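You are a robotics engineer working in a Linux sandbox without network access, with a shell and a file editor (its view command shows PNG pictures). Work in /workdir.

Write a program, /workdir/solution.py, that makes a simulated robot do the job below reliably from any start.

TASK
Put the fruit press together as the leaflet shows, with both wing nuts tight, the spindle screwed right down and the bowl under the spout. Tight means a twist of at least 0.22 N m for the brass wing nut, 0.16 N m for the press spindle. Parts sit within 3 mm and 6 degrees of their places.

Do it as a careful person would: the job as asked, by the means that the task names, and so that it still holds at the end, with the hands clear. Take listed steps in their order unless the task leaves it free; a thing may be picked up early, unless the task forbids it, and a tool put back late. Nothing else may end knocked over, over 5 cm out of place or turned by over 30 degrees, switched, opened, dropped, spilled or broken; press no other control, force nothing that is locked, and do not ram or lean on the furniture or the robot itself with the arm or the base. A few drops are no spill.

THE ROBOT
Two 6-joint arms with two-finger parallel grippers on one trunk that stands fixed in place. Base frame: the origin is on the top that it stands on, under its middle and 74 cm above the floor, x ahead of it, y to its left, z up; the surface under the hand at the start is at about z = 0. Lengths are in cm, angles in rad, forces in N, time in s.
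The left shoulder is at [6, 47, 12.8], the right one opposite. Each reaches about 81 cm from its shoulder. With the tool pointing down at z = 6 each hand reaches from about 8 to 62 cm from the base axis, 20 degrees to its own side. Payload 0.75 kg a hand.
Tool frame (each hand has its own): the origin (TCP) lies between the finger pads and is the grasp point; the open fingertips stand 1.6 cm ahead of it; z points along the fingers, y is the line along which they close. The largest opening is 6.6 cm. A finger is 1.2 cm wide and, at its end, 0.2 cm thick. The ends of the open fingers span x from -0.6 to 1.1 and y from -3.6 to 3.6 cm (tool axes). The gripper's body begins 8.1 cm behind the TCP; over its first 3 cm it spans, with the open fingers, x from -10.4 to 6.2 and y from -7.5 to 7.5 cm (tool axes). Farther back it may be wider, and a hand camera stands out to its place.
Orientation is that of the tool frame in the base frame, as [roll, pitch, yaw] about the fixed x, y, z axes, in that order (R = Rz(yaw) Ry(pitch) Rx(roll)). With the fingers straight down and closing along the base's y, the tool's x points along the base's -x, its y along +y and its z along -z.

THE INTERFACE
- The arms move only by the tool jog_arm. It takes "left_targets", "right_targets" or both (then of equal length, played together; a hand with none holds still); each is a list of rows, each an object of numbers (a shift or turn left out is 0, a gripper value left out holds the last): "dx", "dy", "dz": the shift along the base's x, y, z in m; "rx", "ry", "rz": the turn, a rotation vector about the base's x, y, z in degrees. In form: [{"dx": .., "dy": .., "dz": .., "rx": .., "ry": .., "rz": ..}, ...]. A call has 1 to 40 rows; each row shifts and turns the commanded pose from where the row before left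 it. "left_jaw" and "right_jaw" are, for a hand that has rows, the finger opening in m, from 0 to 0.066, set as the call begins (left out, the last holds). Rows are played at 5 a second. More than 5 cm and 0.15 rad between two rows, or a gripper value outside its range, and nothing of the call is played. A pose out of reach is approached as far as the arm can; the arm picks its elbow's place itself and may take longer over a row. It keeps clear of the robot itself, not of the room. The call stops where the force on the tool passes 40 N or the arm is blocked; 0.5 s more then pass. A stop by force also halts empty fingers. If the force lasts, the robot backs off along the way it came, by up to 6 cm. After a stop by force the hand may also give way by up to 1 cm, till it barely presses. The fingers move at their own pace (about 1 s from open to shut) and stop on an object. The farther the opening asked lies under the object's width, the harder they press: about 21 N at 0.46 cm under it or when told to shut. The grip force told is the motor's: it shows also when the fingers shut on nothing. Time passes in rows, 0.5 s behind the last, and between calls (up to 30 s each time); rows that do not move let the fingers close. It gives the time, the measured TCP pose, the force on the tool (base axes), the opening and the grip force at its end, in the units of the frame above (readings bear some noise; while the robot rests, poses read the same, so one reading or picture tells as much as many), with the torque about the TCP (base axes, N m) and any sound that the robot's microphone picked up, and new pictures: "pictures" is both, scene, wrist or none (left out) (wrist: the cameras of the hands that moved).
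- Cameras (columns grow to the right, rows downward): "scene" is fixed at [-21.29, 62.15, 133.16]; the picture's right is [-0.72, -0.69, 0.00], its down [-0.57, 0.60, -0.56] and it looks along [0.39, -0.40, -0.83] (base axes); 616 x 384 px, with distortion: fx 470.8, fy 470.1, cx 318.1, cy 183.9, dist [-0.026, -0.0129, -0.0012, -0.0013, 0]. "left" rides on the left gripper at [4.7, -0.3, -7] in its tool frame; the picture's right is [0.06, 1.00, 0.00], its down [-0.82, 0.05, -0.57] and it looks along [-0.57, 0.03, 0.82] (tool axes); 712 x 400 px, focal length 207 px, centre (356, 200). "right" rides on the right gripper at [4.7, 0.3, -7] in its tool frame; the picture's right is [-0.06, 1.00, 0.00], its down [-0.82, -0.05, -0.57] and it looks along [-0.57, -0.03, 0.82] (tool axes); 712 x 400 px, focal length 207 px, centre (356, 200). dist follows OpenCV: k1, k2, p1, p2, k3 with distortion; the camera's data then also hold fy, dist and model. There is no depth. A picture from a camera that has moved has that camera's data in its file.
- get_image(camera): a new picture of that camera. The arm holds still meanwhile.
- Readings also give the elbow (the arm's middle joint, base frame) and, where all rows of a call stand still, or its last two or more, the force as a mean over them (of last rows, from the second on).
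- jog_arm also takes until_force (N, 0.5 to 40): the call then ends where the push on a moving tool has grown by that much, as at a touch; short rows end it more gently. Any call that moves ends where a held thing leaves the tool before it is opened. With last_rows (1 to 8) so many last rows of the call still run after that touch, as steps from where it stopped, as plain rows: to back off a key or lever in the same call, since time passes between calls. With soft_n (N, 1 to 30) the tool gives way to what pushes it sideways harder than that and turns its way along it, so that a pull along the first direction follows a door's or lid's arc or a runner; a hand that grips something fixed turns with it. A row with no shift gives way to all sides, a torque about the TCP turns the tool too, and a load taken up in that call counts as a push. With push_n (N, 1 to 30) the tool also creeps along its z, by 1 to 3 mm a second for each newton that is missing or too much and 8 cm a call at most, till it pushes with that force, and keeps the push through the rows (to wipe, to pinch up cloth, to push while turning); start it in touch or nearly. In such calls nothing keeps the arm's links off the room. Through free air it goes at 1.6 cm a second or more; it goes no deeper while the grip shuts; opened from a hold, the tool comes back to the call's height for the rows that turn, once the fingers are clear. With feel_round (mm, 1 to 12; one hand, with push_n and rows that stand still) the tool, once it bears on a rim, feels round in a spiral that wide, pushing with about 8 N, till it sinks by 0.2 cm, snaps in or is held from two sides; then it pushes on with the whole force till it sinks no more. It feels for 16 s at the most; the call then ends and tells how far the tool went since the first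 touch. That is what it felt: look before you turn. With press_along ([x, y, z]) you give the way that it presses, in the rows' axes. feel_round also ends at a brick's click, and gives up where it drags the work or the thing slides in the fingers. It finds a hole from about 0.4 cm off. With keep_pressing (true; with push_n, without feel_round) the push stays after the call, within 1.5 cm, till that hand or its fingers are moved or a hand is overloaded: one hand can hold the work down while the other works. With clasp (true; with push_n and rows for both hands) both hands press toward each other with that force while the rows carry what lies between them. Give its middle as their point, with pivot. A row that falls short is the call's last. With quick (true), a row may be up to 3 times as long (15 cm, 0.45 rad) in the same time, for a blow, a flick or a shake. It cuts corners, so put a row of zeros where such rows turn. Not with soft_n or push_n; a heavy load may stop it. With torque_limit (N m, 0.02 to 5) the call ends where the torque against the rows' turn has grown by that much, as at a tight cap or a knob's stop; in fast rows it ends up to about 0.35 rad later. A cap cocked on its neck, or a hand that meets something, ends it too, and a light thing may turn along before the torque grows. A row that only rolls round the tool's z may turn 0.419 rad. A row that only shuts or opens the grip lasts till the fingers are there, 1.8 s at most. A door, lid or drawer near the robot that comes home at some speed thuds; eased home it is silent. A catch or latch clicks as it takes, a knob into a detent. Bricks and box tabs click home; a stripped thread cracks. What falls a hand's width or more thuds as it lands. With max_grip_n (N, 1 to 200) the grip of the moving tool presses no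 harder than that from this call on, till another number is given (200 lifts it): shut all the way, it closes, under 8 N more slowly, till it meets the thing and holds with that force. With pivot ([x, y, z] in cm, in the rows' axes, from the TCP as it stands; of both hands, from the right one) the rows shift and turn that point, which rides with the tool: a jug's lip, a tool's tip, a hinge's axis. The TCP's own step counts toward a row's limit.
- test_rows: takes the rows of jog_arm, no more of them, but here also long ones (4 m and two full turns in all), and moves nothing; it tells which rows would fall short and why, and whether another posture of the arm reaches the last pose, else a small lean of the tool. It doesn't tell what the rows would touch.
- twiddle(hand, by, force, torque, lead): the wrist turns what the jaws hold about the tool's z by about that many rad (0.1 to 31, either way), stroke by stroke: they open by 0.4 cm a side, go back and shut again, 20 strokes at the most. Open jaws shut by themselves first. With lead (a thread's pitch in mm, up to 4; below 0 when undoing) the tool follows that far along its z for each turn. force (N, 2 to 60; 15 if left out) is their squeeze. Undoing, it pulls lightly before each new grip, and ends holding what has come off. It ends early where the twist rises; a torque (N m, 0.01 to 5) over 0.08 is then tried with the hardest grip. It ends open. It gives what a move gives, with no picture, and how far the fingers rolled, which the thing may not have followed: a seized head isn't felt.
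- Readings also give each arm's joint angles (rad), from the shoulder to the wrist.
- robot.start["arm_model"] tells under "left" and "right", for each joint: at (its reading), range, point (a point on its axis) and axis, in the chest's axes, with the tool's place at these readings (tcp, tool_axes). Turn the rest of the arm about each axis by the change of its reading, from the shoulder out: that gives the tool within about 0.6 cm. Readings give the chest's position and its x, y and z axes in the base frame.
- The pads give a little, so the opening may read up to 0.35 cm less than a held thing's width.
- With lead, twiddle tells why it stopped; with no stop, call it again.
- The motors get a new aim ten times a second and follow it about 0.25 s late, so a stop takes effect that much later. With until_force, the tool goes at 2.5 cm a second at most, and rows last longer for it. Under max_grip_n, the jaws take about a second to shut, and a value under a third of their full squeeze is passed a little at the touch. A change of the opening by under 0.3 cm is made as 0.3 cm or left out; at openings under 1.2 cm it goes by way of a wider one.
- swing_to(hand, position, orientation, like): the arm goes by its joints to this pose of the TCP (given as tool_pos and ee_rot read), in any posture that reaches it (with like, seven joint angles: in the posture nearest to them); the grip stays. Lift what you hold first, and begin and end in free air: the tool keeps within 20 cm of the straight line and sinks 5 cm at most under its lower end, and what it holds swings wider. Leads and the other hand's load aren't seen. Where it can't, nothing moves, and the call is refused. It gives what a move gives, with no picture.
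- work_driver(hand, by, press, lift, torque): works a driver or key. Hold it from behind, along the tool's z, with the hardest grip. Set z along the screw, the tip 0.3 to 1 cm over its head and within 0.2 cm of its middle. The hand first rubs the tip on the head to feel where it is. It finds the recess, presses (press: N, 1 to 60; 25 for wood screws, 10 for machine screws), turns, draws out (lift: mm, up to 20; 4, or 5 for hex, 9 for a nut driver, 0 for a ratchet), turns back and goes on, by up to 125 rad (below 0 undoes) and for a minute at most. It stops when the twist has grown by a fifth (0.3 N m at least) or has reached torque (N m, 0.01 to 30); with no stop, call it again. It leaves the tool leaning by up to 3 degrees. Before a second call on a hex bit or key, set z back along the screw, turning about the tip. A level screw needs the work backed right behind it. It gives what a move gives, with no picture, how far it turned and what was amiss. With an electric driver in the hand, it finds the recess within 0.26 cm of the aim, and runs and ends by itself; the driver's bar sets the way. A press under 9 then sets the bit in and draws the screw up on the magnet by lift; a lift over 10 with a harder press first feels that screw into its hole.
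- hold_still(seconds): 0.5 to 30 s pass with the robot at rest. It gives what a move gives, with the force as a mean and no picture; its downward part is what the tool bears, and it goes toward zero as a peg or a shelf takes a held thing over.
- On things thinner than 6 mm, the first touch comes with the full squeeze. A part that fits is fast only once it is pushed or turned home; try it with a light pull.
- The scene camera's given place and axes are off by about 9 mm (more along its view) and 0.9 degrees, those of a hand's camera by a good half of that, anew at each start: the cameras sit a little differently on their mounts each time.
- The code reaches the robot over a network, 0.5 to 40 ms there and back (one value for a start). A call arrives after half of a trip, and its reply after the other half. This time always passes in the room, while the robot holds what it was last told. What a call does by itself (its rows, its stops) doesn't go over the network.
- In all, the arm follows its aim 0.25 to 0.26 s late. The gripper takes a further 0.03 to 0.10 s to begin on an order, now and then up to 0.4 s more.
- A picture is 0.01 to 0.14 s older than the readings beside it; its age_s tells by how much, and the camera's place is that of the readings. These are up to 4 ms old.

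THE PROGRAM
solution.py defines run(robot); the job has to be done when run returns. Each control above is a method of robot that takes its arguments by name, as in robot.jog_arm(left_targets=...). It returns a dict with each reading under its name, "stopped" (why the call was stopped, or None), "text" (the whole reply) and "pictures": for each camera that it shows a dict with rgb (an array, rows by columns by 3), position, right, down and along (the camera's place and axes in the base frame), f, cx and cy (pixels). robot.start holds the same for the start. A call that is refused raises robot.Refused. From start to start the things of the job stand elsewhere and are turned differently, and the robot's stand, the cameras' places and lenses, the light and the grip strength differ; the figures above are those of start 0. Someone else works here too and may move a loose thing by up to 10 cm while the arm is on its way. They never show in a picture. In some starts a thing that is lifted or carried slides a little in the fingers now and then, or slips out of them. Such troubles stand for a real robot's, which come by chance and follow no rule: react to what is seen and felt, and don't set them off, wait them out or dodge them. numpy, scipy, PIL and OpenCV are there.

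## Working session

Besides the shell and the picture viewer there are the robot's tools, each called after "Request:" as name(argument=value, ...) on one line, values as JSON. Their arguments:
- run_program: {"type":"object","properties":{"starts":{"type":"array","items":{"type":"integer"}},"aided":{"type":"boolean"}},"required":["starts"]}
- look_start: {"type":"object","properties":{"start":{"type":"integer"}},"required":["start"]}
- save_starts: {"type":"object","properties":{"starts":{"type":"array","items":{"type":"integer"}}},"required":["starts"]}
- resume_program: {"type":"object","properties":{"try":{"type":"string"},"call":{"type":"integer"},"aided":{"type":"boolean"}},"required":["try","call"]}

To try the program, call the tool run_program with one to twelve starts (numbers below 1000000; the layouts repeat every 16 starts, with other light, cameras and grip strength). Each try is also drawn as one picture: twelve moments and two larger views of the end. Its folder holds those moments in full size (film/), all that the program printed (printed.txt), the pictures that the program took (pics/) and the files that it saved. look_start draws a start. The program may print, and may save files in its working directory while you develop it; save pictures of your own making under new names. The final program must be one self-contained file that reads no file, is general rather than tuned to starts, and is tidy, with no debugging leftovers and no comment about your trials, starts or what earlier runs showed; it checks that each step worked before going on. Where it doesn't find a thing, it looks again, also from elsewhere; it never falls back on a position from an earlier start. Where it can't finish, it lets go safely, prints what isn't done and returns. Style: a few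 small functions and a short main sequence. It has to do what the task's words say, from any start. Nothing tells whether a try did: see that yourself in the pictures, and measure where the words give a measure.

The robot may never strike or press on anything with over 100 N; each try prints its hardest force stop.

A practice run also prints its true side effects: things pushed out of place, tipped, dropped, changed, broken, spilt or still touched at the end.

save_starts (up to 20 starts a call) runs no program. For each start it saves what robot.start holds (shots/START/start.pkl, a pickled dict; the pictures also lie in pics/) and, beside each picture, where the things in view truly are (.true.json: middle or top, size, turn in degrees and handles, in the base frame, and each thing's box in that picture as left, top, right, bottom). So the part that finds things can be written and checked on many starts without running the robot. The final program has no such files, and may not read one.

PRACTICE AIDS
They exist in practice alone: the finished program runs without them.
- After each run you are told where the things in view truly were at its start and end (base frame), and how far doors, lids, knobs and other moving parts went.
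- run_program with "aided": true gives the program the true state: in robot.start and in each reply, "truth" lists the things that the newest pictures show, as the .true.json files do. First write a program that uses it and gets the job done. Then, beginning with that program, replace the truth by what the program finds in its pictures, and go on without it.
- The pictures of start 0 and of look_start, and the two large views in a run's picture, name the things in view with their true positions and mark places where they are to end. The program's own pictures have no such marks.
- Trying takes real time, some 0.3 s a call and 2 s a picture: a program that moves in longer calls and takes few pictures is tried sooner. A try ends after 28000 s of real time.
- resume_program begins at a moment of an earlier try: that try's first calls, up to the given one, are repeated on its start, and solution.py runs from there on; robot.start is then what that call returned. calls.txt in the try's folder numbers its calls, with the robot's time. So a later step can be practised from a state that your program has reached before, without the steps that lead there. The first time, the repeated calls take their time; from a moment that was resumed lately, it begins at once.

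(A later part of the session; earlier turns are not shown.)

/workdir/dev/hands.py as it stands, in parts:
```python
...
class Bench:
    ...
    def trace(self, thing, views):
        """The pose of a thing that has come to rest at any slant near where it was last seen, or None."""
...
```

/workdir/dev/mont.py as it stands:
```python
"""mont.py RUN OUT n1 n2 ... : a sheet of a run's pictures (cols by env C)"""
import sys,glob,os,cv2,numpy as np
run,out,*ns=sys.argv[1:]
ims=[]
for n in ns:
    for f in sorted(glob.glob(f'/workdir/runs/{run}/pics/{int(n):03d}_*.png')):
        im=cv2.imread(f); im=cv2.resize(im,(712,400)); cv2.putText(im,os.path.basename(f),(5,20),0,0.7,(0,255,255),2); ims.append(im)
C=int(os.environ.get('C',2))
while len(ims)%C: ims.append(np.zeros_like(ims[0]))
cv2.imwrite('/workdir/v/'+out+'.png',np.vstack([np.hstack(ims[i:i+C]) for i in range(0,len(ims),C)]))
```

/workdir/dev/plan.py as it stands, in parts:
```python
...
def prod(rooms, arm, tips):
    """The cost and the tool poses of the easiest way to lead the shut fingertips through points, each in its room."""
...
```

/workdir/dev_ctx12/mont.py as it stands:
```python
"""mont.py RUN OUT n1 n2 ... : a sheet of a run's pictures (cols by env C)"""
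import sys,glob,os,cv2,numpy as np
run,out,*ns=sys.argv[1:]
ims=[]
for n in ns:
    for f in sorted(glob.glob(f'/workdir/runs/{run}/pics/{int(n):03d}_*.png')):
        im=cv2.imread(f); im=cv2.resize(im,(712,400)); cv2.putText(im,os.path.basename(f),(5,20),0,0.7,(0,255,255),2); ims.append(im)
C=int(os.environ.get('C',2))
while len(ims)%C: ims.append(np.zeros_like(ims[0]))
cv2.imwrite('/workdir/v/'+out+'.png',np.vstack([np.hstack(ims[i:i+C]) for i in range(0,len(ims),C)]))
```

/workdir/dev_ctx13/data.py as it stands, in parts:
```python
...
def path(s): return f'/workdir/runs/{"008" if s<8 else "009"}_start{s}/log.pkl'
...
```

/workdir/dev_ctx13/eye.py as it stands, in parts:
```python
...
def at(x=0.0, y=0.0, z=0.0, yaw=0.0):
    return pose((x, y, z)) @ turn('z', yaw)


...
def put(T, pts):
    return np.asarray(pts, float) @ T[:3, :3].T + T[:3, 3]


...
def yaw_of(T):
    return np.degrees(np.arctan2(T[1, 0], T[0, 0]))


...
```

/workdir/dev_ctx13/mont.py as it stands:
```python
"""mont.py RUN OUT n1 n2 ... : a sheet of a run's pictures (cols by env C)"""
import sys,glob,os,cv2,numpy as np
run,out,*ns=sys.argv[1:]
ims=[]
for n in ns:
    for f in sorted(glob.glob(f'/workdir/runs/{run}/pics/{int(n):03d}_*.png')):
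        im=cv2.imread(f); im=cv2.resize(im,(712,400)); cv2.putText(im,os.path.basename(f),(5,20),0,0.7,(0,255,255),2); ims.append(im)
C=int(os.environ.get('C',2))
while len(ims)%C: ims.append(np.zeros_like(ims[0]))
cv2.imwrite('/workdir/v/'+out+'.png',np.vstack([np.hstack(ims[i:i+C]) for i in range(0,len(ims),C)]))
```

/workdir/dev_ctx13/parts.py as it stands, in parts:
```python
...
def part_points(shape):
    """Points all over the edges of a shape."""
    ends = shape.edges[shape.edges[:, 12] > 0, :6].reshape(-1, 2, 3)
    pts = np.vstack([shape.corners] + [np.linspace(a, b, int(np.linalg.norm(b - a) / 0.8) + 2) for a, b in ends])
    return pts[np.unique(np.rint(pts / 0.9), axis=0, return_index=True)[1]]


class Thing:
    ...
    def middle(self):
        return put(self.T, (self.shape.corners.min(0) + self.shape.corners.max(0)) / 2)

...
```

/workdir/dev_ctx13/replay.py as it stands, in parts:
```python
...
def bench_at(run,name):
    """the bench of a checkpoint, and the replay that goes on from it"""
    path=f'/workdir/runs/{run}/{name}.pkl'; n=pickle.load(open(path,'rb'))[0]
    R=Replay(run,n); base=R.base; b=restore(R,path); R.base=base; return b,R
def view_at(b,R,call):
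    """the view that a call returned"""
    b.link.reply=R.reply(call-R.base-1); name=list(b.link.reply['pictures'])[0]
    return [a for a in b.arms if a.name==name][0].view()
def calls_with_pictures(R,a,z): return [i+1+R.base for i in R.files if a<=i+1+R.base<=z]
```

View /workdir/runs/054_start139/film/11_2693s.png

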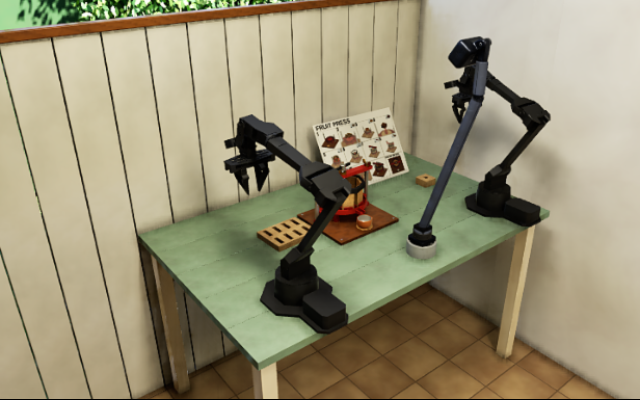

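```bash
cd /workdir; tail -40 runs/054_start139/notes.txt | cut -c1-200; ls runs/054_start136/pics | tail -5; grep -n "" runs/054_start136/calls.txt | sed -n '530,545p' | cut -c1-200
```

```text
[1334] fork 2 [-0.6  0.8 -0.6  0.1  0.1 -0.4] -157.7 0.41
[1335] !! '' stopped in row 9 (left hand): the torque grew by the amount asked; the commanded pose is now the measured one []
[1335] turned 9.84 [1.  5.6 2. ] [-3.5  5.6  0.5] [-0.03, -0.03, 0.15] 2.81
[1340] press 0.44 [ 0.3  1.2  0.8  0.  -0.1  0.2]
[1340] measure spindle 0.61 [ 0.01 -0.01 14.24] 102.64 0.31 
[1344] fork 2 [-0.3  0.8  2.5 -0.1 -0.2  0.3] -158.21 0.44
[1345] !! '' stopped in row 9 (left hand): the torque grew by the amount asked; the commanded pose is now the measured one []
[1345] turned 10.16 [1.2 3.1 1.3] [-1.6  1.3  0.2] [-0.07, -0.02, 0.4] 2.79
[1350] press 0.43 [ 0.4  1.7  1.5 -0.1  0.   0.2]
[1350] measure spindle 0.6 [-0.04 -0.07 14.21] 102.85 0.16 
[1350] KEPT spindle0t
[1350] PLAN bowl 4.5 right 5.5 tilt 16 [-12.78   0.     1.32] up1.0 True
[1350] travel left [0.5] 66
[1352] travel right [3.1] 23
[1354] spot bowl 0.63 [-1.  -0.2  2.5  0.2  0.2  0.5]
[1356] spot bowl 0.63 [-0.4 -0.3  2.3  0.2  0.4  1.6]
[1359] at grasp [ 0.2 -0.1 -0.4 -0.1 -0.1 -0.3] [0.6 0.  1. ]
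[1361] width 5.53
[1363] held [0.61 0.58 0.58 0.52] [-0.4  0.1  0.  -0.  -0.5 -0.1] 
[1363] travel right [0.7, 2.7, 0.6] 41
[1366] held [0.6  0.57 0.57 0.5 ] [ 0.1 -0.1 -0.4  0.  -0.1  0. ] 
[1366] press 0.56 [ 0.2  0.5 -3.4 -0.3  0.7  0.2]
[1368] hover [ 0.3 -0.7 -2.5 -0.2  0.2 -0.3] 
[1369] held [0.58 0.55 0.55 0.48] [ 0.1 -0.  -0.1  0.  -0.   0. ] 
[1369] press 0.57 [ 0.5  0.4 -3.3 -0.3  0.7  0.2]
[1374] hover [ 1.6  0.2 -1.2  0.1  0.1 -0.1] 
[1374] lower 0.15 [ 1.6  0.2  2.3  0.1  0.1 -0.1] [ 0.3 -1.3 -0.2] 
[1375] lower 0.1 [ 1.3 -0.4  1.1  0.1 -0.2 -0.2] [2.3 7.7 3.1] 
[1377] held [0.55 0.53 0.53 0.46] [ 0.1 -0.1 -0.1  0.   0.   0. ] 
[1382] hover [-0.2 -2.3 -1.6 -0.5 -0.2 -0.3] 
[1382] lower 0.15 [-0.2 -2.3  1.9 -0.5 -0.2 -0.3] [-2.  -3.5 -1.1] 
[1382] lower 0.1 [-0.2 -2.3  1.9 -0.5 -0.2 -0.3] [-2.  -3.5 -1.1] 
[1384] held [0.55 0.53 0.53 0.45] [ 0.1 -0.  -0.1 -0.   0.  -0. ] 
[1389] hover [ 0.2  1.1 -2.2  0.4  0.2  0.3] 
[1389] lower 0.15 [0.2 1.1 1.3 0.4 0.2 0.3] [0.4 1.8 1.4] 
[1389] lower 0.1 [0.2 1.1 1.3 0.4 0.2 0.3] [0.4 1.8 1.4] 
[1392] press 0.58 [ 0.9  0.2 -3.4 -0.4  0.8  0.1]
[1392] measure bowl 0.6 [-12.85   0.12   1.49] -163.81 1.03 
[1392] KEPT bowl0
[1392] travel right [0.5, 3.1, 3.1] 34
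910_right.png
911_right.json
911_right.png
912_right.json
912_right.png
530:530 1069.5 s jog_arm
531:531 1070.6 s jog_arm
532:532 1071.6 s jog_arm
533:533 1073.8 s jog_arm
534:534 1074.5 s jog_arm
535:535 1079.6 s jog_arm
536:536 1080.8 s jog_arm
537:537 1081.9 s jog_arm
538:538 1085.6 s jog_arm
539:539 1086.4 s jog_arm
540:540 1088.8 s jog_arm
541:541 1089.5 s jog_arm
542:542 1095.0 s jog_arm
543:543 1095.9 s jog_arm
544:544 1096.8 s jog_arm
545:545 1098.8 s jog_arm
```

```bash
cd /workdir/dev; cat > x1.py <<'E'
from replay import *
b,R=bench_at('054_start136','stave6')
print(calls_with_pictures(R,530,582))
print([ (c,os.path.basename(R.files[c-R.base-1])) for c in calls_with_pictures(R,530,582)])
print(b.extent)
for t in b.things: print(t.kind,t.middle.round(1),round(yaw_of(t.T)),t.placed)
E
python x1.py; sed -n 330,395p ../runs/054_start136/notes.txt | cut -c1-170; ls ../runs/054_start136/o | tail -30
```

```text
[534, 539, 541, 545, 546, 547, 548, 549, 550, 551, 553, 554, 555, 556, 557, 558, 559, 563, 564, 565, 566, 567, 568, 569, 570, 572, 573, 574, 575, 576, 577, 578, 579, 582]
[(534, '584_right.png'), (539, '589_right.png'), (541, '591_right.png'), (545, '595_left.png'), (546, '596_left.png'), (547, '597_left.png'), (548, '599_left.png'), (549, '600_left.png'), (550, '601_left.png'), (551, '602_left.png'), (553, '604_right.png'), (554, '605_right.png'), (555, '606_right.png'), (556, '607_right.png'), (557, '608_right.png'), (558, '609_right.png'), (559, '610_right.png'), (563, '614_left.png'), (564, '615_left.png'), (565, '616_left.png'), (566, '617_left.png'), (567, '618_left.png'), (568, '620_left.png'), (569, '621_left.png'), (570, '622_left.png'), (572, '624_right.png'), (573, '625_right.png'), (574, '626_right.png'), (575, '627_right.png'), (576, '628_right.png'),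 (577, '629_right.png'), (578, '630_right.png'), (579, '631_right.png'), (582, '635_right.png')]
[[ -6.4  75.8]
 [-75.8  55.6]]
press [ 37.3 -10.1   9.6] 0 False
stand [ 41.  -56.6   1.5] 90 False
grid [ 40.6 -10.1   7.2] 90 True
plate [ 40.5 -10.1   9.9] 0 True
block [ 40.5 -10.   13.1] 0 True
hoop [54.7 36.3  0.8] 23 False
beam [ 50.3 -39.7   1.1] 95 False
nut [ 34.2 -53.8   1. ] 48 False
nut [ 51.4 -67.6   1. ] 88 False
bowl [ 28.1 -44.    1.7] 3 False
spindle [ 46.2 -59.8   1.1] 4 False
leaflet [ 65.  -45.2  13.5] 1 False
rack [41.  15.   1.1] 93 False
mast [ 4.  0. 75.] 0 False
stave [43.2 -3.8 10.4] 67 True
stave [46.8 -7.5 10.4] -158 True
stave [ 43.1 -16.4  10.4] -68 True
stave [37.9 -3.8 10.4] -68 True
stave [ 46.8 -12.7  10.4] -23 True
stave [34.2 -7.5 10.4] -23 True
stave [ 34.2 -12.7  10.4] 22 True
stave [37.4 20.8  4.6] 93 False
[535] MISHAP stopped in row 20 (right hand): the held thing left the tool; the commanded pose is now the measured one T [34.7 -7.5 10.4] y157 t0 f6.4
[537] travel right [3.1] 14
[539] travel right [3.1] 8
[541] press 0.6 [-0.   0.  -0.4 -0.1 -0.2 -0. ]
[541] press 0.58 [ 0.2 -0.2 -0.3 -0.1 -0.  -0. ]
[541] REFIT stave 1 0.18 -0.5 [-0.3  0.5 -0.8 -2.3  0.2  5. ] T [ 34.7 -12.7  10.4] y-158 t0 f6.4
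[541] REFIT stave 16 0.22 -0.7 [-2.2 25.5 12.4 45.   0.3 -0.2] T [ 34.7 -12.7  10.4] y-158 t0 f6.4
[541]   cand stave [-0. -0.  1.] 0.86 0.32 -0.48 [ 24.76 -13.79   5.32]
[541]   cand stave [ 0.1  -0.16  0.98] 0.86 0.4 -0.46 [ 25.25 -13.84   5.05]
[541]   cand stave [-0.  0.  1.] 0.36 0.48 -0.37 [ 26.67 -12.23   5.32]
[541]   cand stave [-1.  0. -0.] 0.69 0.33 -0.49 [ 27.65 -11.59   1.92]
[541]   cand stave [-1.  0.  0.] 0.41 0.33 -0.51 [25.82 -8.82  1.92]
[541]   cand stave [-1.   -0.09  0.01] 0.41 0.35 -0.49 [25.95 -8.87  1.94]
[541]   cand stave [-0.9  -0.44  0.05] 0.27 0.31 -0.59 [ 26.2  -20.33   1.45]
[541]   cand stave [-1.  0.  0.] 0.27 0.42 -0.48 [28.86 -8.22  1.92]
[541]   cand stave [-0.  1. -0.] 0.53 0.42 -0.39 [ 27.74 -11.85   3.52]
[541]   cand stave [ 0.02  1.   -0.05] 0.53 0.41 -0.46 [ 27.43 -12.3    3.58]
[541]   cand stave [-0.  1.  0.] 0.43 0.31 -0.45 [ 24.6  -10.27   3.52]
[541]   cand stave [-0.18  0.98 -0.11] 0.43 0.36 -0.44 [ 24.98 -10.32   3.24]
[541]   cand stave [-0.  1. -0.] 0.41 0.36 -0.41 [ 24.45 -13.99   3.52]
[541]   cand stave [-0.25  0.97 -0.04] 0.31 0.35 -0.43 [24.22 -4.1   3.33]
[541] travel right [3.1] 10
[560]   cand stave [-1.   -0.03 -0.01] 0.18 0.45 -0.54 [ 40.19 -57.51   2.41]
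[560]   cand stave [-0.  1. -0.] 0.49 0.3 -0.49 [26.57 -8.72  3.52]
[560]   cand stave [0. 0. 1.] 0.9 0.34 0.0 [39.7  19.54  6.2 ]
[560]   cand stave [0. 0. 1.] 0.81 0.3 -0.2 [39.7  16.61  6.2 ]
[560]   cand stave [0. 0. 1.] 0.81 0.43 0.0 [35.9  15.21  6.2 ]
[560]   cand stave [-1.  0. -0.] 0.96 0.39 0.0 [40.34 17.51  2.8 ]
[560]   cand stave [-1.  0. -0.] 0.96 0.35 0.0 [40.72 13.43  2.8 ]
[560]   cand stave [-1.  0.  0.] 0.94 0.44 0.0 [38.03 19.4   2.8 ]
[560]   cand stave [-0.99 -0.12  0.04] 0.94 0.5 0.0 [37.96 19.4   1.92]
[560]   cand stave [-1. -0. -0.] 0.94 0.43 0.0 [42.49 11.7   2.8 ]
[560]   cand stave [-1.  0.  0.] 0.94 0.44 0.0 [38.24 15.52  2.8 ]
[560]   cand stave [-1.   -0.02  0.02] 0.94 0.56 0.0 [38.23 15.46  1.69]
[560]   cand stave [-1.  0. -0.] 0.93 0.39 -0.03 [43.12 19.7   2.8 ]
[560]   cand stave [ 0.  1. -0.] 0.97 0.39 -0.08 [39.38 12.99  4.4 ]
[560]   cand stave [0. 1. 0.] 0.96 0.38 0.0 [39.04 15.72  4.4 ]
[560]   cand stave [-0.  1. -0.] 0.93 0.32 -0.02 [41.73 14.86  4.4 ]
[560]   cand stave [ 0.  1. -0.] 0.91 0.39 0.0 [36.   13.72  4.4 ]
[560]   cand stave [ 0.  1. -0.] 0.9 0.31 0.0 [41.48 18.19  4.4 ]
[580]   cand stave [-1.  0.  0.] 0.19 0.31 -0.32 [ 40.62 -57.13   0.6 ]
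[580]   cand stave [-1.   -0.06 -0.02] 0.19 0.45 -0.43 [ 40.18 -57.49   2.55]
[580]   cand stave [-1. -0. -0.] 0.76 0.39 -0.5 [26.86 -8.92  1.92]
[580]   cand stave [-1. -0. -0.] 0.48 0.38 -0.6 [26.57 -7.56  1.92]
[580]   cand stave [-0.  1.  0.] 0.49 0.34 -0.49 [26.85 -8.88  3.52]
[580]   cand stave [-0.  1.  0.] 0.4 0.3 -0.51 [27.2  -7.87  3.52]
[580]   cand stave [ 0. -0.  1.] 0.89 0.4 -0.0 [37.21 20.95  6.2 ]
[580]   cand stave [ 0. -0.  1.] 0.88 0.37 -0.0 [38.78 18.34  6.2 ]
[580]   cand stave [-0.  0.  1.] 0.8 0.42 0.02 [35.68 18.84  6.2 ]
[580]   cand stave [-1. -0.  0.] 0.97 0.33 0.0 [40.7  17.21  2.8 ]
[580]   cand stave [-1.  0. -0.] 0.97 0.35 0.0 [40.63 13.45  2.8 ]
[580]   cand stave [-1.  0. -0.] 0.95 0.38 0.01 [38.1  18.72  2.8 ]
[580]   cand stave [-1.    0.08 -0.01] 0.95 0.43 0.0 [38.05 18.2   1.55]
[580]   cand stave [-1. -0. -0.] 0.95 0.42 0.0 [38.24 15.48  2.8 ]
[580]   cand stave [-0.99 -0.15 -0.01] 0.95 0.47 0.0 [38.26 15.69  1.54]
[580]   cand stave [-1.  0. -0.] 0.94 0.41 0.0 [42.   19.61  2.8 ]
[580]   cand stave [-1. -0. -0.] 0.94 0.36 0.0 [42.05 11.11  2.8 ]
[580]   cand stave [0. 1. 0.] 0.97 0.41 0.0 [39.33 13.03  4.4 ]
[580]   cand stave [-0.  1.  0.] 0.93 0.32 0.0 [41.48 14.25  4.4 ]
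[580]   cand stave [-0.  1. -0.] 0.91 0.32 0.0 [41.61 17.75  4.4 ]
[580]   cand stave [-0.  1. -0.] 0.91 0.37 -0.01 [36.24 13.77  4.4 ]
[580] hunt [0.87 0.86 0.86 0.85 0.84 0.84 0.83 0.81 0.8  0.79]
[580] TRACE 8 0.65 0.81 [ 53.56 -44.49   1.79] -0.05
[580] RELOCATE stave [ 53.56 -44.49   1.79] t87 T [ 54.1 -44.5   1.5] y5 t89 f0.0
[580] PLAN stave inf left 4.4 tilt 20 [22.5  30.   -0.12] up1.0 False
[580] MISHAP the stave is out of reach T [ 54.1 -44.5   1.5] y5 t89 f0.0
0580_1.jpg
0580_2.jpg
0580_3.jpg
0623_0.jpg
0623_1.jpg
0623_2.jpg
0623_3.jpg
0646_0.jpg
0646_1.jpg
0646_2.jpg
0646_3.jpg
0694_0.jpg
0694_1.jpg
0694_2.jpg
0694_3.jpg
0717_0.jpg
0717_1.jpg
0717_2.jpg
0717_3.jpg
0760_0.jpg
0760_1.jpg
0760_2.jpg
0760_3.jpg
0762.jpg
0764.jpg
0784.jpg
0803_0.jpg
0803_1.jpg
0803_2.jpg
0803_3.jpg
```

```bash
cd /workdir/dev; python mont.py 054_start136 m136 584 605 606 626 627 631; ls ../v/m136.png
```

```text
../v/m136.png
```

View /workdir/v/m136.png

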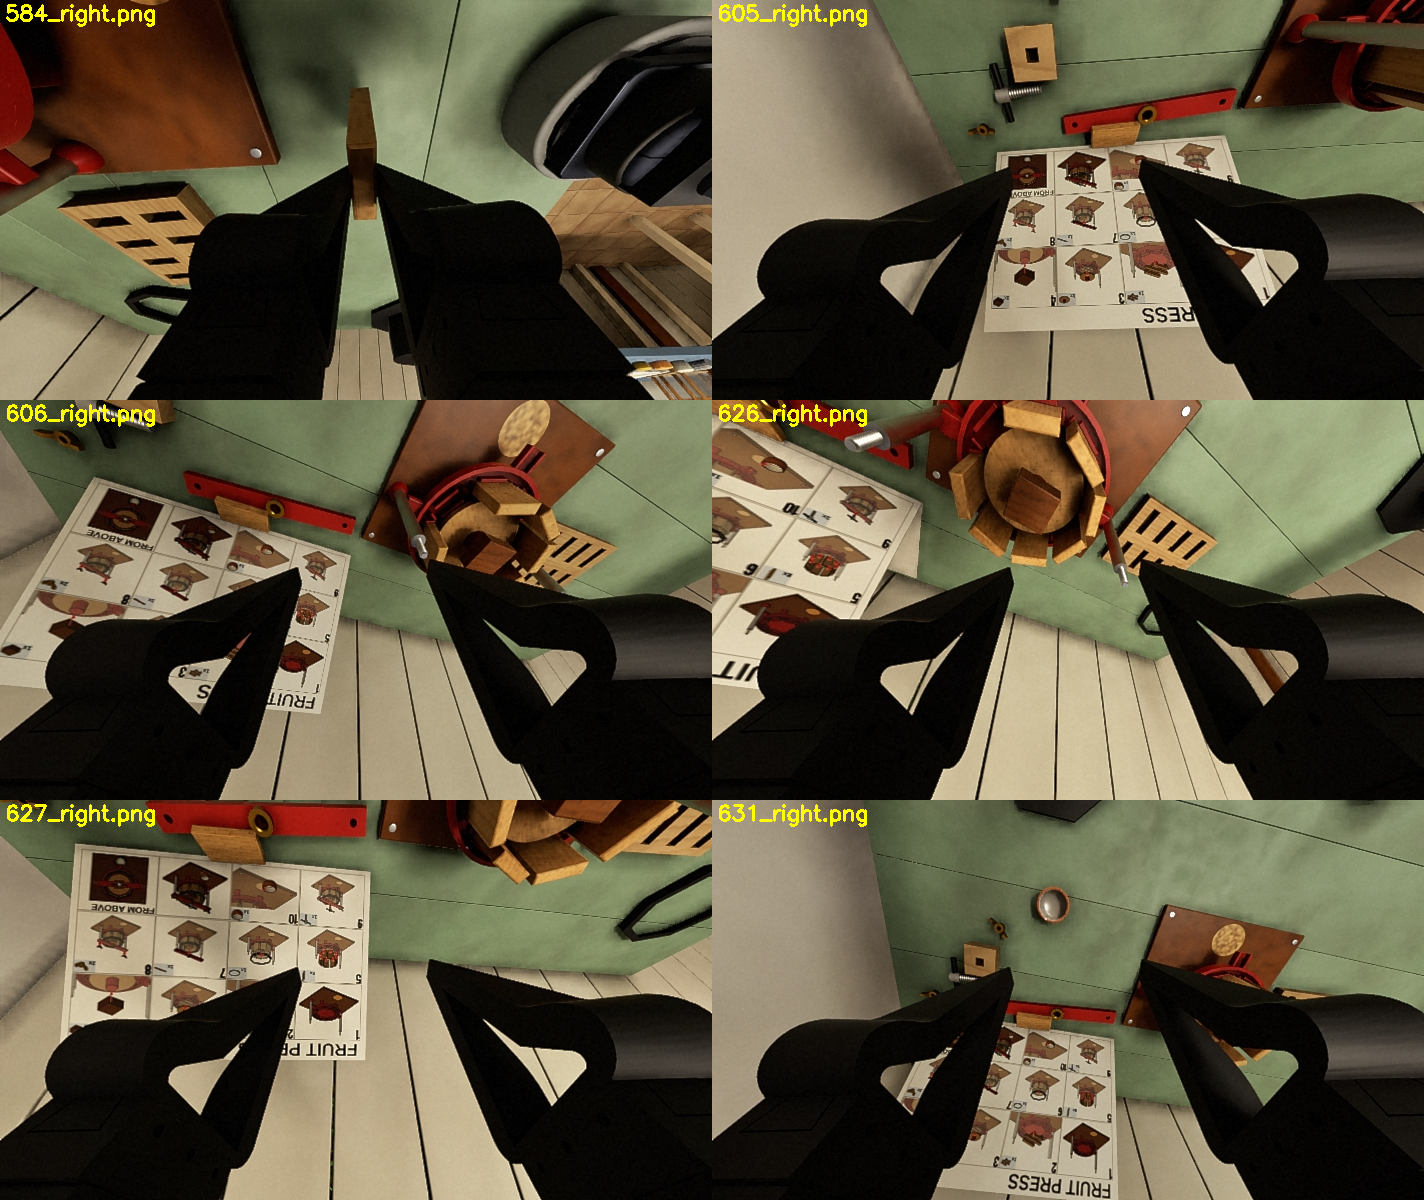

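```bash
cd /workdir/dev; cat > x2.py <<'E'
from replay import *
import time
b,R=bench_at('054_start136','stave6')
st=b.all('stave')[-1]
views=[view_at(b,R,c) for c in calls_with_pictures(R,545,579)]
st.T=at(40,-25,10)
T=b.trace(st,views); st.T=T
print(st.middle,T.round(2))
pickle.dump(T,open('/tmp/st136.pkl','wb'))
pts=put(T,part_points(st.shape)); print(pts.min(0),pts.max(0))
L=b.all('leaflet')[0]; print(L.T.round(2)); 
for s in L.shape.solids: print(put(L.T,s['corners']).round(1))
B=b.all('beam')[0]; print(put(B.T,B.shape.corners).min(0),put(B.T,B.shape.corners).max(0))
room=b.room(st); crowded=b.room()
ground=pts[:,2].min(); middle=st.middle
free = cv2.dilate((room.layers[..., 0] < ground + 0.4).astype(np.uint8), np.ones((7, 7), np.uint8))
free = cv2.distanceTransform(free, cv2.DIST_L2, 5) * room.CELL
for heading in range(0,360,15):
    way = put(at(yaw=heading), (1, 0, 0)); length=3
    swept = pts + np.arange(1, length + 1)[:, None, None] * way
    gaps = free[tuple(np.rint((swept[..., :2] - room.CORNER) / room.CELL).astype(int).T)].min(0)
    behind = middle + way * (((pts - middle) @ way).min() - 1.1)
    tips = [(*(behind + on * way)[:2], ground + up) for on, up in ((0, 4.5), (0, 0.8), (length / 2, 0.8), (length + 1, 0.8))]
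    print(heading,gaps, prod((crowded,crowded,room,room),b.arms[1],tips)[0])
E
time python x2.py 2>&1 | tail -70; grep -n "leaflet\|sheet\|page" parts.py
```

```text
 [ 66.8 -66.7   0. ]
 [ 74.3 -66.6  22. ]
 [ 73.7 -23.6  22. ]
 [ 66.2 -23.7  22. ]
 [ 66.8 -66.7  22. ]]
[[ 74.3 -66.6   0. ]
 [ 73.7 -23.6   0. ]
 [ 66.7 -23.7   0. ]
 [ 67.3 -66.7   0. ]
 [ 74.3 -66.6  23. ]
 [ 73.7 -23.6  23. ]
 [ 66.7 -23.7  23. ]
 [ 67.3 -66.7  23. ]]
[[ 74.3 -66.6   0. ]
 [ 73.7 -23.6   0. ]
 [ 67.2 -23.7   0. ]
 [ 67.8 -66.7   0. ]
 [ 74.3 -66.6  24. ]
 [ 73.7 -23.6  24. ]
 [ 67.2 -23.7  24. ]
 [ 67.8 -66.7  24. ]]
[[ 74.3 -66.6   0. ]
 [ 73.7 -23.6   0. ]
 [ 67.7 -23.7   0. ]
 [ 68.3 -66.7   0. ]
 [ 74.3 -66.6  25. ]
 [ 73.7 -23.6  25. ]
 [ 67.7 -23.7  25. ]
 [ 68.3 -66.7  25. ]]
[[ 74.3 -66.6   0. ]
 [ 73.7 -23.6   0. ]
 [ 68.2 -23.7   0. ]
 [ 68.8 -66.7   0. ]
 [ 74.3 -66.6  26. ]
 [ 73.7 -23.6  26. ]
 [ 68.2 -23.7  26. ]
 [ 68.8 -66.7  26. ]]
[[ 74.3 -66.6   0. ]
 [ 73.7 -23.6   0. ]
 [ 68.7 -23.7   0. ]
 [ 69.3 -66.7   0. ]
 [ 74.3 -66.6  27. ]
 [ 73.7 -23.6  27. ]
 [ 68.7 -23.7  27. ]
 [ 69.3 -66.7  27. ]]
[ 47.56 -53.28   0.  ] [ 53.07 -26.12   2.21]
0 [0. 0. 0.] inf
15 [0. 0. 0.] inf
30 [0. 0. 0.] inf
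45 [0. 0. 0.] inf
60 [0. 0. 0.] inf
75 [0. 0. 0.] inf
90 [0. 0. 0.] 1.0362668858925868
105 [0. 0. 0.] 0.4556882165600102
120 [0. 0. 0.] inf
135 [0. 0. 0.] inf
150 [0. 0. 0.] inf
165 [0. 0. 0.] inf
180 [0. 0. 0.] inf
195 [0. 0. 0.] inf
210 [0. 0. 0.] inf
225 [0. 0. 0.] inf
240 [0. 0. 0.] inf
255 [0. 0. 0.] 0.5461096988811502
270 [0. 0. 0.] 0.8019604476075177
285 [0. 0. 0.] inf
300 [0. 0. 0.] inf
315 [0. 0. 0.] inf
330 [0. 0. 0.] inf
345 [0. 0. 0.] inf
59:SOLIDS['leaflet'] = sum((box(18 - k / 2, 43, 0, k + 1, STEEL, at(9 + k / 4)) for k in range(27)), [])
60:SOLIDS['page'] = box(0.05, 42, 0, 29.7, STEEL, turn('y', 27))
62:SOLIDS['sheet'] = box(18, 42, 0, 0.3, STEEL, at(9))
73:PLACES = dict(  # in the order of the leaflet: for each part its like poses in the press's frame
real	0m10.573s
user	0m11.922s
sys	0m0.696s
```

```bash
cd /workdir/dev; cat parts.py | sed -n 1,130p; grep -n "class Mishap" -A8 arm.py; cat exp.py; ls exp*.py
```

```text
from eye import *

# ---------------------------------------------------------------- the parts, each standing on its own origin

BOARD, FLOOR, POCKET_TOP, POCKET_RING = 1.32, 6.4, 7.76, 6.81
POST, SHOULDER, STUD_TOP, MAT = 11.81, 16.51, 19.24, -12.78
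OCTAGON = 1 / np.cos(np.pi / 8)


def press_solids():
    s = box(26.33, 27.76, 0, BOARD, BROWN, at(-3.255))
    s += rod(3.03, 3.03, 1.2, BOARD + 0.02, WOOD, at(MAT), n=32, rims=(0, 1))
    s += ring(8.69, 9.22, FLOOR, 7.4, RED, n=32, rims=(0, 1)) + rod(9.19, 9.22, 5.55, FLOOR, RED, n=32, rims=(1, 0))
    s += box(2.71, 2.18, 5.65, 5.9, RED, at(-10.245))
    for side in (-1, 1):
        for k in range(8):
            pocket = at(yaw=22.5 + 45 * k) @ at(POCKET_RING)
            s += box(0.38, 3.35, FLOOR, POCKET_TOP, RED, pocket @ at(side * 0.88))
            s += box(1.28, 0.38, FLOOR, POCKET_TOP, RED, pocket @ at(0, side * 2.42))
        post = at(0, side * POST)
        s += rod(0.8, 0.8, 3, SHOULDER, STEEL, post) + rod(0.36, 0.36, SHOULDER, STUD_TOP, STEEL, post, 16, rims=(0, 1))
        s += rod(1.35, 1.47, BOARD, 2, RED, post, rims=(1, 0)) + rod(1.47, 0.95, 2, 3, RED, post, rims=(0, 0))
        s += box(2, 2.5, 6.2, 6.44, RED, at(0, side * 10.15))
        s += box(2.71, 0.35, 5.9, 6.94, RED, at(-10.245, side * 1.01))
        for x in (-15.03, 8.52):
            s += rod(0.47, 0.47, 1.2, 1.54, STEEL, at(x, side * 12.49), 12, rims=(0, 1), seams=False)
    return s


def bore(r, z0, z1, stuff, T=None, n=12):
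    return rod(r, r, z0, z1 + 0.01, stuff, T, n, hollow=True, rims=(0, 1), seams=False)


def both(make):
    return make(np.eye(4)) + make(turn('z', 180))


WING = np.array([[0.86, 0.21], [2.23, 1.09], [2.23, 2.08], [1.41, 2.08], [0.86, 1.19]])
SLOTS = [at(x, y, 0.6) for x in (-6, -2, 2, 6) for y in (-3.3, 3.3)]
SOLIDS = dict(
    press=press_solids(),
    grid=box(10.6, 1.38, 0.69, 1.56, WOOD) + both(lambda T: box(6.97, 1.38, 0.69, 1.56, WOOD, T @ at(0, 3.41))
                                                  + box(1.16, 8.8, 0, 0.69, WOOD, T @ at(2.41))),
    plate=rod(5.8, 5.8, 0, 1.17, WOOD, n=40) + rod(1.57, 1.57, 1.17, 3.8, RED),
    block=box(4.47, 4.47, 0.04, 2.38, BROWN),
    stave=box(1.2, 4.4, 0.12, 7.88, WOOD),
    hoop=ring(6.7 * OCTAGON, 7.85 * OCTAGON, 1.4, 1.7, BLACK, 8, 22.5, smooth=False)
    + ring(7.5 * OCTAGON, 7.85 * OCTAGON, 0, 1.4, BLACK, 8, 22.5, smooth=False, rims=(1, 0)),
    beam=box(27, 3, 0, 1.35, RED) + rod(1.45, 1.45, 1.35, 2.2, BRASS) + bore(0.89, 1.35, 2.2, BRASS, n=24)
    + both(lambda T: bore(0.46, 0, 1.35, RED, T @ at(POST))),
    nut=rod(0.92, 0.92, 0, 1.17, BRASS, n=20) + bore(0.43, 0, 1.17, BRASS)
    + both(lambda T: solid(np.c_[WING, [-0.25] * 5], np.c_[WING, [0.25] * 5], BRASS, T @ turn('x', 90))),
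    spindle=rod(0.7, 0.7, 0, 4.95, STEEL, n=16, rims=(1, 0)) + rod(1.1, 1.1, 4.95, 7, STEEL)
    + rod(1.1, 0.9, 7, 7.2, STEEL, rims=(0, 1)) + rod(0.6, 0.6, -4.2, 4.2, BLACK, at(z=6.2) @ turn('y', 90), 16),
    bowl=rod(2.03, 2.63, 0, 0.87, CLAY, rims=(1, 0)) + rod(2.63, 2.77, 0.87, 1.98, CLAY, rims=(0, 0))
    + rod(2.77, 2.8, 1.98, 3.3, CLAY, rims=(0, 1)) + rod(2.51, 2.51, 3, 3.31, STEEL, rims=(0, 1), seams=False),
    rack=box(17, 13.25, 0, 2.2, WOOD),
    stand=box(6, 6, 0, 3, WOOD) + box(1.6, 1.6, 0, 3.01, WOOD, hollow=True, rims=(0, 1), seams=False))
SOLIDS['leaflet'] = sum((box(18 - k / 2, 43, 0, k + 1, STEEL, at(9 + k / 4)) for k in range(27)), [])
SOLIDS['page'] = box(0.05, 42, 0, 29.7, STEEL, turn('y', 27))
SOLIDS['mast'] = rod(5, 5, 0, 150, BLACK, n=12) + both(lambda T: rod(9, 9, 0, 16, BLACK, at(4) @ T @ at(0, 47), 12))
SOLIDS['sheet'] = box(18, 42, 0, 0.3, STEEL, at(9))
SOLIDS['staves'] = SOLIDS['rack'] + sum((box(1.2, 4.4, 1.6, 8, WOOD, T) for T in SLOTS), [])
SHAPES = {name: Shape(solids) for name, solids in SOLIDS.items()}
METAL, REVERSIBLE = ('hoop', 'nut', 'spindle'), ('block', 'stave')
TABLE = (Shape(box(400, 400, -1, 0, GREEN)), np.eye(4))


def seats(period, x=0.0, y=0.0, z=0.0, yaw=0.0):
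    return [at(x, y, z, yaw + turned) for turned in range(0, 360, period)]


PLACES = dict(  # in the order of the leaflet: for each part its like poses in the press's frame
    grid=[seats(180, z=FLOOR, yaw=90)], plate=[seats(15, z=8)], block=[seats(90, z=11.8)],
    stave=[[at(yaw=22.5 + 45 * k) @ T for T in seats(180, POCKET_RING, z=FLOOR)] for k in range(8)],
    hoop=[seats(45, z=13, yaw=22.5)], beam=[seats(180, z=SHOULDER, yaw=90)],
    nut=[seats(15, y=side * POST, z=18.65) for side in (-1, 1)], spindle=[seats(15, z=18.3)],
    bowl=[seats(15, MAT, z=BOARD)])

FINGER_TIP = np.array([[0.85, 0.02, 1.54], [0.85, 0.06, 1.54], [-0.29, 0.06, 1.54], [-0.29, 0.02, 1.54]])
FINGER_ROOT = np.array([[1.84, 0.42, -3], [1.84, 1.83, -3], [-1.77, 1.88, -3], [-1.77, 0.42, -3]])


def fingers(width):
    solids = []
    for side in (1, -1):
        root, tip = (((section + [0, width / 2, 0]) * [1, side, 1])[::side] for section in (FINGER_ROOT, FINGER_TIP))
        solids += solid(root, tip, BLACK, rims=(0, 1))
    return Shape(solids)


def part_points(shape):
    """Points all over the edges of a shape."""
    ends = shape.edges[shape.edges[:, 12] > 0, :6].reshape(-1, 2, 3)
    pts = np.vstack([shape.corners] + [np.linspace(a, b, int(np.linalg.norm(b - a) / 0.8) + 2) for a, b in ends])
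    return pts[np.unique(np.rint(pts / 0.9), axis=0, return_index=True)[1]]


class Thing:
    def __init__(self, kind, T):
        self.kind, self.shape, self.T = kind, SHAPES[kind], T
        self.origin, self.placed = T, False

    @property
    def body(self):
        return self.shape, self.T

    @property
    def middle(self):
        return put(self.T, (self.shape.corners.min(0) + self.shape.corners.max(0)) / 2)

    def covers(self, p):
        """Whether a point lies over or under this thing's bulk."""
        hull = cv2.convexHull(put(self.T, self.shape.corners)[:, :2].astype(np.float32))
        return cv2.pointPolygonTest(hull, (float(p[0]), float(p[1])), True) > -0.4
57:class Mishap(Exception):
58-    """Something went otherwise than planned."""
59-
60-
61-class Gone(Mishap):
62-    """A thing isn't where it was expected."""
63-
64-
65-class Link:
from exp_full import run
exp.py
exp_full.py
exp_rows.py
```

```bash
cd /workdir/dev; cat arm.py; cat dbg.py | head -80
```

```text
from parts import *

# ---------------------------------------------------------------- the arms

DOWN = pose(R=np.diag([-1.0, 1, -1]))
UPPER, CRANK = np.hypot(5.955, 30), np.arctan2(5.955, 30)
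FORE, HAND, REACH = 30.0, 19.97, 59.7
LOW, HIGH = np.array([-2.9, -1.3, 0.3, -2.4, 0.2, -2.95]), np.array([2.9, 1.17, 2.75, 2.4, 2.14, 2.95])
BAND = np.radians([0.28, 0.5, 0.45, 0.1, 0.06, 0.3])
DROOP = np.radians([0, -0.45, 0, 0, -1, 0])
FELL_SHORT = 'the arm fell short'
CAL_SIGMA = np.r_[np.radians([0.7, 0.8, 0.8, 3.5, 3.5, 3.5]), 0.35, 0.35, 0.7, [0.006] * 3, 1, 1, 1, 0.01, 0.01]


def spin(axis, a):
    """Turns about y (1) or z (2) by an array of angles."""
    T = np.tile(np.eye(4), np.shape(a) + (1, 1))
    i, j = (axis + 1) % 3, (axis + 2) % 3
    T[..., i, i] = T[..., j, j] = np.cos(a)
    T[..., j, i], T[..., i, j] = np.sin(a), -np.sin(a)
    return T


def aimed(p, yaw, tilt=0.0):
    """The tool at p with its camera facing yaw, the fingers leaning that way by tilt."""
    return at(*p, yaw) @ turn('y', -tilt) @ DOWN


def links(shoulder, q):
    """The frames of the upper arm, the forearm and the tool."""
    q = np.moveaxis(q, -1, 0)
    upper = pose(shoulder) @ spin(2, q[0]) @ spin(1, q[1])
    fore = upper @ at(5.955, 0, 30) @ spin(1, q[2])
    return upper, fore, fore @ at(z=FORE) @ spin(2, q[3]) @ spin(1, q[4]) @ spin(2, q[5]) @ at(z=HAND)


def joints(shoulder, T):
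    """The joint angles for tool poses; the arm is straight where they lie too far."""
    w = np.moveaxis(T[..., :3, 3] - HAND * T[..., :3, 2] - shoulder, -1, 0)
    out = np.hypot(w[0], w[1])
    bend = np.arccos(np.clip((out ** 2 + w[2] ** 2 - UPPER ** 2 - FORE ** 2) / (2 * UPPER * FORE), -1, 1))
    waist = np.arctan2(w[1], w[0])
    lift = np.arctan2(out, w[2]) - np.arctan2(FORE * np.sin(bend), UPPER + FORE * np.cos(bend))
    M = spin(1, -lift - bend) @ spin(2, -waist) @ T
    return np.stack([waist, lift - CRANK, bend + CRANK, np.arctan2(M[..., 1, 2], M[..., 0, 2]),
                     np.arccos(np.clip(M[..., 2, 2], -1, 1)), np.arctan2(M[..., 2, 1], -M[..., 2, 0])], -1)


def span(q):
    return np.sqrt(UPPER ** 2 + FORE ** 2 + 2 * UPPER * FORE * np.cos(q[..., 2] - CRANK))


def reachable(q, spare=0.0):
    return ((q > LOW + 0.08 * spare) & (q < HIGH - 0.08 * spare)).all(-1) & (span(q) < REACH - spare)


class Mishap(Exception):
    """Something went otherwise than planned."""


class Gone(Mishap):
    """A thing isn't where it was expected."""


class Link:
    """The robot with its newest reply."""

    def __init__(self, robot):
        self.robot, self.reply = robot, robot.start

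    def jog(self, **arguments):
        try:
            self.reply = self.robot.jog_arm(**arguments)
        except self.robot.Refused as refusal:
            raise Mishap(f'a move was refused: {refusal}') from refusal
        return self.reply


class Arm:
    """One arm. Its readings are corrected by cal: joint offsets, camera mount, base shift and sag."""

    def __init__(self, link, name):
        start = link.reply
        self.link, self.name, self.side = link, name, 1 if name == 'left' else -1
        self.shoulder = np.add(start['chest position'], start['arm_model'][name]['point'][1])
        self.mount = inv(self.reading()) @ View(start['pictures'][name]).T
        self.cal, self.slack = np.zeros(len(CAL_SIGMA)), np.zeros(6)
        self.aim = pose(self.reading()[:3, 3]) @ DOWN
        self.held = self.grip = self.grasp = None
        self.greens, self.sightings = [], []

    def reading(self):
        turned = Rotation.from_euler('xyz', self.link.reply[self.name + '_ee_rot'])
        return pose(self.link.reply[self.name + '_tool_pos'], turned.as_matrix())

    @property
    def q(self):
        return joints(self.shoulder, self.reading())

    @property
    def width(self):
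        return self.link.reply[self.name + '_gripper_width']

    @property
    def holds(self):
        return self.width > 0.5

    @property
    def force(self):
        return np.array(self.link.reply[self.name + '_force'])

    @property
    def tool(self):
        return self.place(self.q)

    def error(self, q, cal):
        fore = np.sin(q[..., 1] + q[..., 2])
        sag = np.zeros(q.shape)
        sag[..., 1], sag[..., 2] = cal[15] * (np.sin(q[..., 1] + CRANK) + 0.7 * fore - 1), cal[16] * (fore - 1)
        return cal[:6] + sag

    def place(self, q, cal=None):
        """Where the tool truly is at these joint readings."""
        cal = self.cal if cal is None else cal
        return links(self.shoulder + cal[12:15], q + self.error(q, cal))[2]

    def camera(self, q, cal=None):
        cal = self.cal if cal is None else cal
        return self.place(q, cal) @ self.mount @ nudge(cal[6:12])

    def solve(self, T):
        """The joint readings at which the tool is truly at T."""
        q = joints(self.shoulder + self.cal[12:15], T)
        return q - self.error(q, self.cal)

    def look(self):
        self.play([], pictures='wrist')
        return self.view()

    def view(self):
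        """The picture of the newest reply."""
        view = View(self.link.reply['pictures'][self.name])
        view.arm, view.q, view.width = self, self.q, self.width
        tint = view.tints()[::4, ::4]
        table = (abs(tint[..., 0] + tint[..., 1] + 0.35) < 0.1) & (abs(tint[..., 0] + 0.11) < 0.17) & (tint[..., 2] > 4)
        if table.sum() > 500:
            self.greens.append(np.median(tint[table], 0))
        view.paint(np.median(self.greens or [(-0.11, -0.25, 4.9)], 0))
        self.mask(view)
        return view

    def mask(self, view):
        """Blind a view where the fingers show."""
        view.T, blind = self.mount @ nudge(self.cal[6:12]), np.zeros_like(view.blind)
        bulge = np.array([[x, y, z] for x, z in ((1.9, -3), (-2.4, -5.3), (-2.6, -6.8)) for y in (0.5, 14)])
        for side in (-1, 1):
            for section in (FINGER_TIP, bulge):
                uv = view.pixels((np.r_[FINGER_ROOT, section] + [0, view.width / 2, 0]) * [1, side, 1])
                cv2.fillConvexPoly(blind, cv2.convexHull(np.rint(uv).astype(np.int32)), 1)
        view.T, view.blind = self.camera(view.q), cv2.dilate(blind, np.ones((7, 7), np.uint8))

    def send(self, rows, **options):
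        """Play rows; returns why they were cut short, or None."""
        for k in range(0, len(rows), 40):
            reply = self.link.jog(**{self.name + '_targets': rows[k:k + 40]}, **options)
            if reply['stopped'] or 'out of reach' in reply['text']:
                return reply['stopped'] or FELL_SHORT
        return None

    def tug(self, up):
        """Shift the commanded pose straight up, whether or not the tool can follow."""
        self.aim = at(z=up) @ self.aim
        return self.send([{'dz': up / 300}] * 3 + [{}])

    def play(self, path, hold=1, jaw=None, **options):
        """Run through joint readings, one a row, leading each joint by its friction's dead band."""
        start, slack, run, aims = self.q, self.slack, np.zeros(6), [self.q + self.slack]
        droop = DROOP + 0.85 * np.clip(joints(self.shoulder, self.aim) - aims[0] - DROOP, -0.06, 0.06)
        for q, last in zip(path, [start, *path]):
            slack = np.clip(slack + 25 * (q - last), -BAND, BAND)
            run = np.where(run * (q - last) < 0, 0, run) + q - last
            aims.append(q + slack)
        poses = links(self.shoulder, np.array(aims) + droop)[2]
        rows = []
        for a, b in zip(poses, poses[1:]):
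            shift, turned = b[:3, 3] - a[:3, 3], step_of(b @ inv(a))[3:]
            n = int(max(np.linalg.norm(shift) / 4.9, np.linalg.norm(turned) / 0.148)) + 1
            rows += [dict(zip(('dx', 'dy', 'dz', 'rx', 'ry', 'rz'),
                              np.r_[shift / 100 / n, np.degrees(turned) / n].tolist()))] * n
        if jaw is not None:
            options[self.name + '_jaw'] = float(np.clip(jaw, 0, 6.6)) / 100
        stopped = self.send(rows + [{}] * hold, **options)
        if stopped:
            self.slack, self.aim = slack, links(self.shoulder, self.q + slack + DROOP)[2]
        else:
            taken_up = np.maximum(abs(run), (self.q - start) * np.sign(run)) > 1.5 * BAND
            self.slack, self.aim = np.where(taken_up, slack, np.clip(aims[-1] - self.q, -BAND, BAND)), poses[-1]
        return stopped

    def spaced(self, way, pace):
        """Points along a way in joint space, one a row, with a gentle start and end."""
        way = np.array(way)
        fine = np.vstack([np.linspace(a, b, 12, endpoint=False) for a, b in zip(way, way[1:])] + [way[-1:]])
        T = links(self.shoulder, fine)[2]
        turned = Rotation.from_matrix(T[1:, :3, :3] @ T[:-1, :3, :3].transpose(0, 2, 1)).magnitude()
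        length = np.r_[0, np.maximum(np.linalg.norm(np.diff(T[:, :3, 3], axis=0), axis=1) / pace,
                                     turned / min(0.13, 0.05 * pace)).cumsum()]
        n = int(length[-1]) + 1
        steps = np.minimum(1, 0.4 * np.minimum(np.arange(n + 2) + 1, n + 2 - np.arange(n + 2))) if n > 2 else np.ones(n)
        marks = steps.cumsum() / steps.sum() * length[-1]
        return np.array([np.interp(marks, length, column) for column in fine.T]).T

    def sweep(self, way, pace=4.0, **options):
        return self.play(self.spaced([self.q, *way], pace), **options)

    def line(self, T, start=None):
        """The joint readings along a straight line to T."""
        start = self.tool if start is None else start
        shift, turned = T[:3, 3] - start[:3, 3], step_of(T @ inv(start))[3:]
        n = int(max(np.linalg.norm(shift) / 0.7, np.linalg.norm(turned) / 0.08)) + 1
        return self.solve(np.array([pose(start[:3, 3] + s * shift, nudge(np.r_[0, 0, 0, s * turned])[:3, :3]
                                         @ start[:3, :3]) for s in np.linspace(0, 1, n + 1)[1:]]))

    def slide(self, T, pace=1.0, **options):
        return self.sweep(self.line(T), pace, **options)

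    def reach(self, T, pace):
        """Slide to T, making up for what friction holds back; False if something is in the way."""
        way = unit((T - self.tool)[:3, 3])
        for _ in range(3):
            stopped = self.slide(T, pace)
            if (T - self.tool)[:3, 3] @ way < 0.45:
                return True
            if stopped or self.force @ way < -7:
                break
        return False

    def settle(self, T, point=(0, 0, 1.2), within=0.05, tries=4, lever=3):
        """Creep till a point of the tool is where T has it, sparing joints that would have to turn round.

        Returns how far it stays off. Where something is in the way, the arm isn't pushed on."""
        def miss(q):
            now = self.place(q)
            return np.r_[(put(T, point) - put(now, point)) * [1, 1, 0.3], step_of(T @ inv(now))[3:] * [3, 3, lever]]

        for _ in range(tries):
            q, wish = self.q, self.solve(T) - self.q
            if np.linalg.norm(miss(q)[:3]) < within and abs(wish).max() < 0.012 or np.linalg.norm(self.force) > 17:
                break
            free = (wish * self.slack > 0) | (abs(wish) > BAND)
            free[3:5] = True
            slopes = np.array([miss(q) - miss(q + 1e-4 * e) for e in np.eye(6)[free]]).T / 1e-4
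            step = np.zeros(6)
            step[free] = np.linalg.solve(slopes.T @ slopes + np.eye(free.sum()), slopes.T @ miss(q))
            if self.play([q + step * ((step * self.slack > 0) | (abs(wish) > BAND) | (BAND < 0.002))], hold=2):
                break
        return np.linalg.norm(put(T, point) - put(self.tool, point))
"""development helpers: notes and overlay pictures"""
from eye import *
import os,pickle,vw
np.set_printoptions(precision=2,suppress=True,linewidth=200)
class D: n=0; link=None; on=True; out=None; extra=0
def note(*a):
    if D.on: print('[%s]'%(len(D.link.robot.log)-1+D.link.robot.base if D.link else ''),*[round(float(x),2) if isinstance(x,(float,np.floating)) else x for x in a],flush=True,file=D.out)
def change(A,B):
    return np.r_[(B[:3,3]-A[:3,3])*10,np.degrees(step_of(B@inv(A))[3:])].round(1)
def show(v,bodies,others=(),s=1.5,tag=''):
    if not D.on: return
    im=vw.big(vw.up(np.clip(v.rgb,0,255),.7),s)
    for i,(sh,T) in enumerate(bodies):
        L=outline(v,sh,T,bodies[:i]+bodies[i+1:]+list(others),gap=4)
        for u,w in (v.size-.5-L['uv'])*s-.5: cv2.circle(im,(int(u*4),int(w*4)),3,((255,255,0),(0,255,255),(255,0,255))[i%3],-1,cv2.LINE_AA,2)
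    os.makedirs('o',exist_ok=True)
    cv2.imwrite('o/%04d%s.jpg'%(len(D.link.robot.log)-1+D.link.robot.base,tag),im,[1,92])
def keep(bench,name):
    r=bench.link.robot; bench.link.robot=None; rep=bench.link.reply; bench.link.reply=None
    pickle.dump((len(r.log)-1+r.base,bench),open(name+'.pkl','wb')); bench.link.robot=r; bench.link.reply=rep
    note('KEPT',name)
def restore(robot,path):
    n,bench=pickle.load(open(path,'rb')); robot.base=n; bench.link.robot=robot; bench.link.reply=robot.start; D.link=bench.link
    from parts import SHAPES
    for t in bench.things: t.shape=SHAPES[t.kind]; t.origin=getattr(t,'origin',t.T)
    for a in bench.arms: a.sightings=getattr(a,'sightings',[])
    return bench
def nearest_truth(thing,p=None):
    L=[t for t in D.link.reply.get('truth') or [] if thing.kind in t['name']]
    return min(L,key=lambda t:np.linalg.norm(np.array(t['centre'])-(thing.middle if p is None else p)),default=None)
def truth(thing,press=None):
    t=nearest_truth(thing)
    if not t: return ''
    c=np.array(t['centre'])
    if press is not None:
        p=press.T[:2,3]; c[:2]-=[31+5*round((p[0]-31)/5),5*round(p[1]/5)]
    return 'T %s y%d t%d f%.1f'%(c.round(1),t['yaw'],t['tilt'],t['foot_top_z'][0])
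def hang(arm):
    t=nearest_truth(arm.held,arm.tool[:3,3])
    return 'hang %.1f t%d'%(t['centre'][2]-arm.tool[2,3],t['tilt']) if t and np.linalg.norm(t['centre']-arm.tool[:3,3])<9.5 else ''
```

```bash
cd /workdir/runs; for f in $(grep -l "MISHAP the .* is out of reach" 0[4-5]*/notes.txt); do echo $f $(grep -c "MISHAP the .* is out of reach" $f) $(tail -1 $(dirname $f)/printed.txt | cut -c1-100); done; echo; for f in $(grep -l "SHOVE" 0[4-5]*/notes.txt); do echo $f $(grep -c "SHOVE" $f) $(tail -1 $(dirname $f)/printed.txt | cut -c1-100); done; echo; grep -h "TRACE" 0[4-5]*/notes.txt | cut -c1-120 | head -40
```

```text
044_start66/notes.txt 13 FAIL 644 nut Mishap('the nut could not be put in its place')
054_start136/notes.txt 6 FAIL 852 stave Mishap('the stave is lost')


[374] TRACE 8 0.52 0.58 [42.79  6.1   9.03] 0.45
[519] TRACE 8 0.53 0.66 [43.2  -1.81 12.91] 0.82
[580] TRACE 8 0.65 0.81 [ 53.56 -44.49   1.79] -0.05
[623] TRACE 8 0.65 0.86 [ 53.64 -44.54   1.69] 0.03
[694] TRACE 8 0.62 0.4 [41.89 21.57  1.54] 0.0
[760] TRACE 8 0.59 0.26 [39.64 -6.78 12.08] 0.51
[851] TRACE 8 0.49 0.17 [41.9  21.53  1.69] 0.0
```

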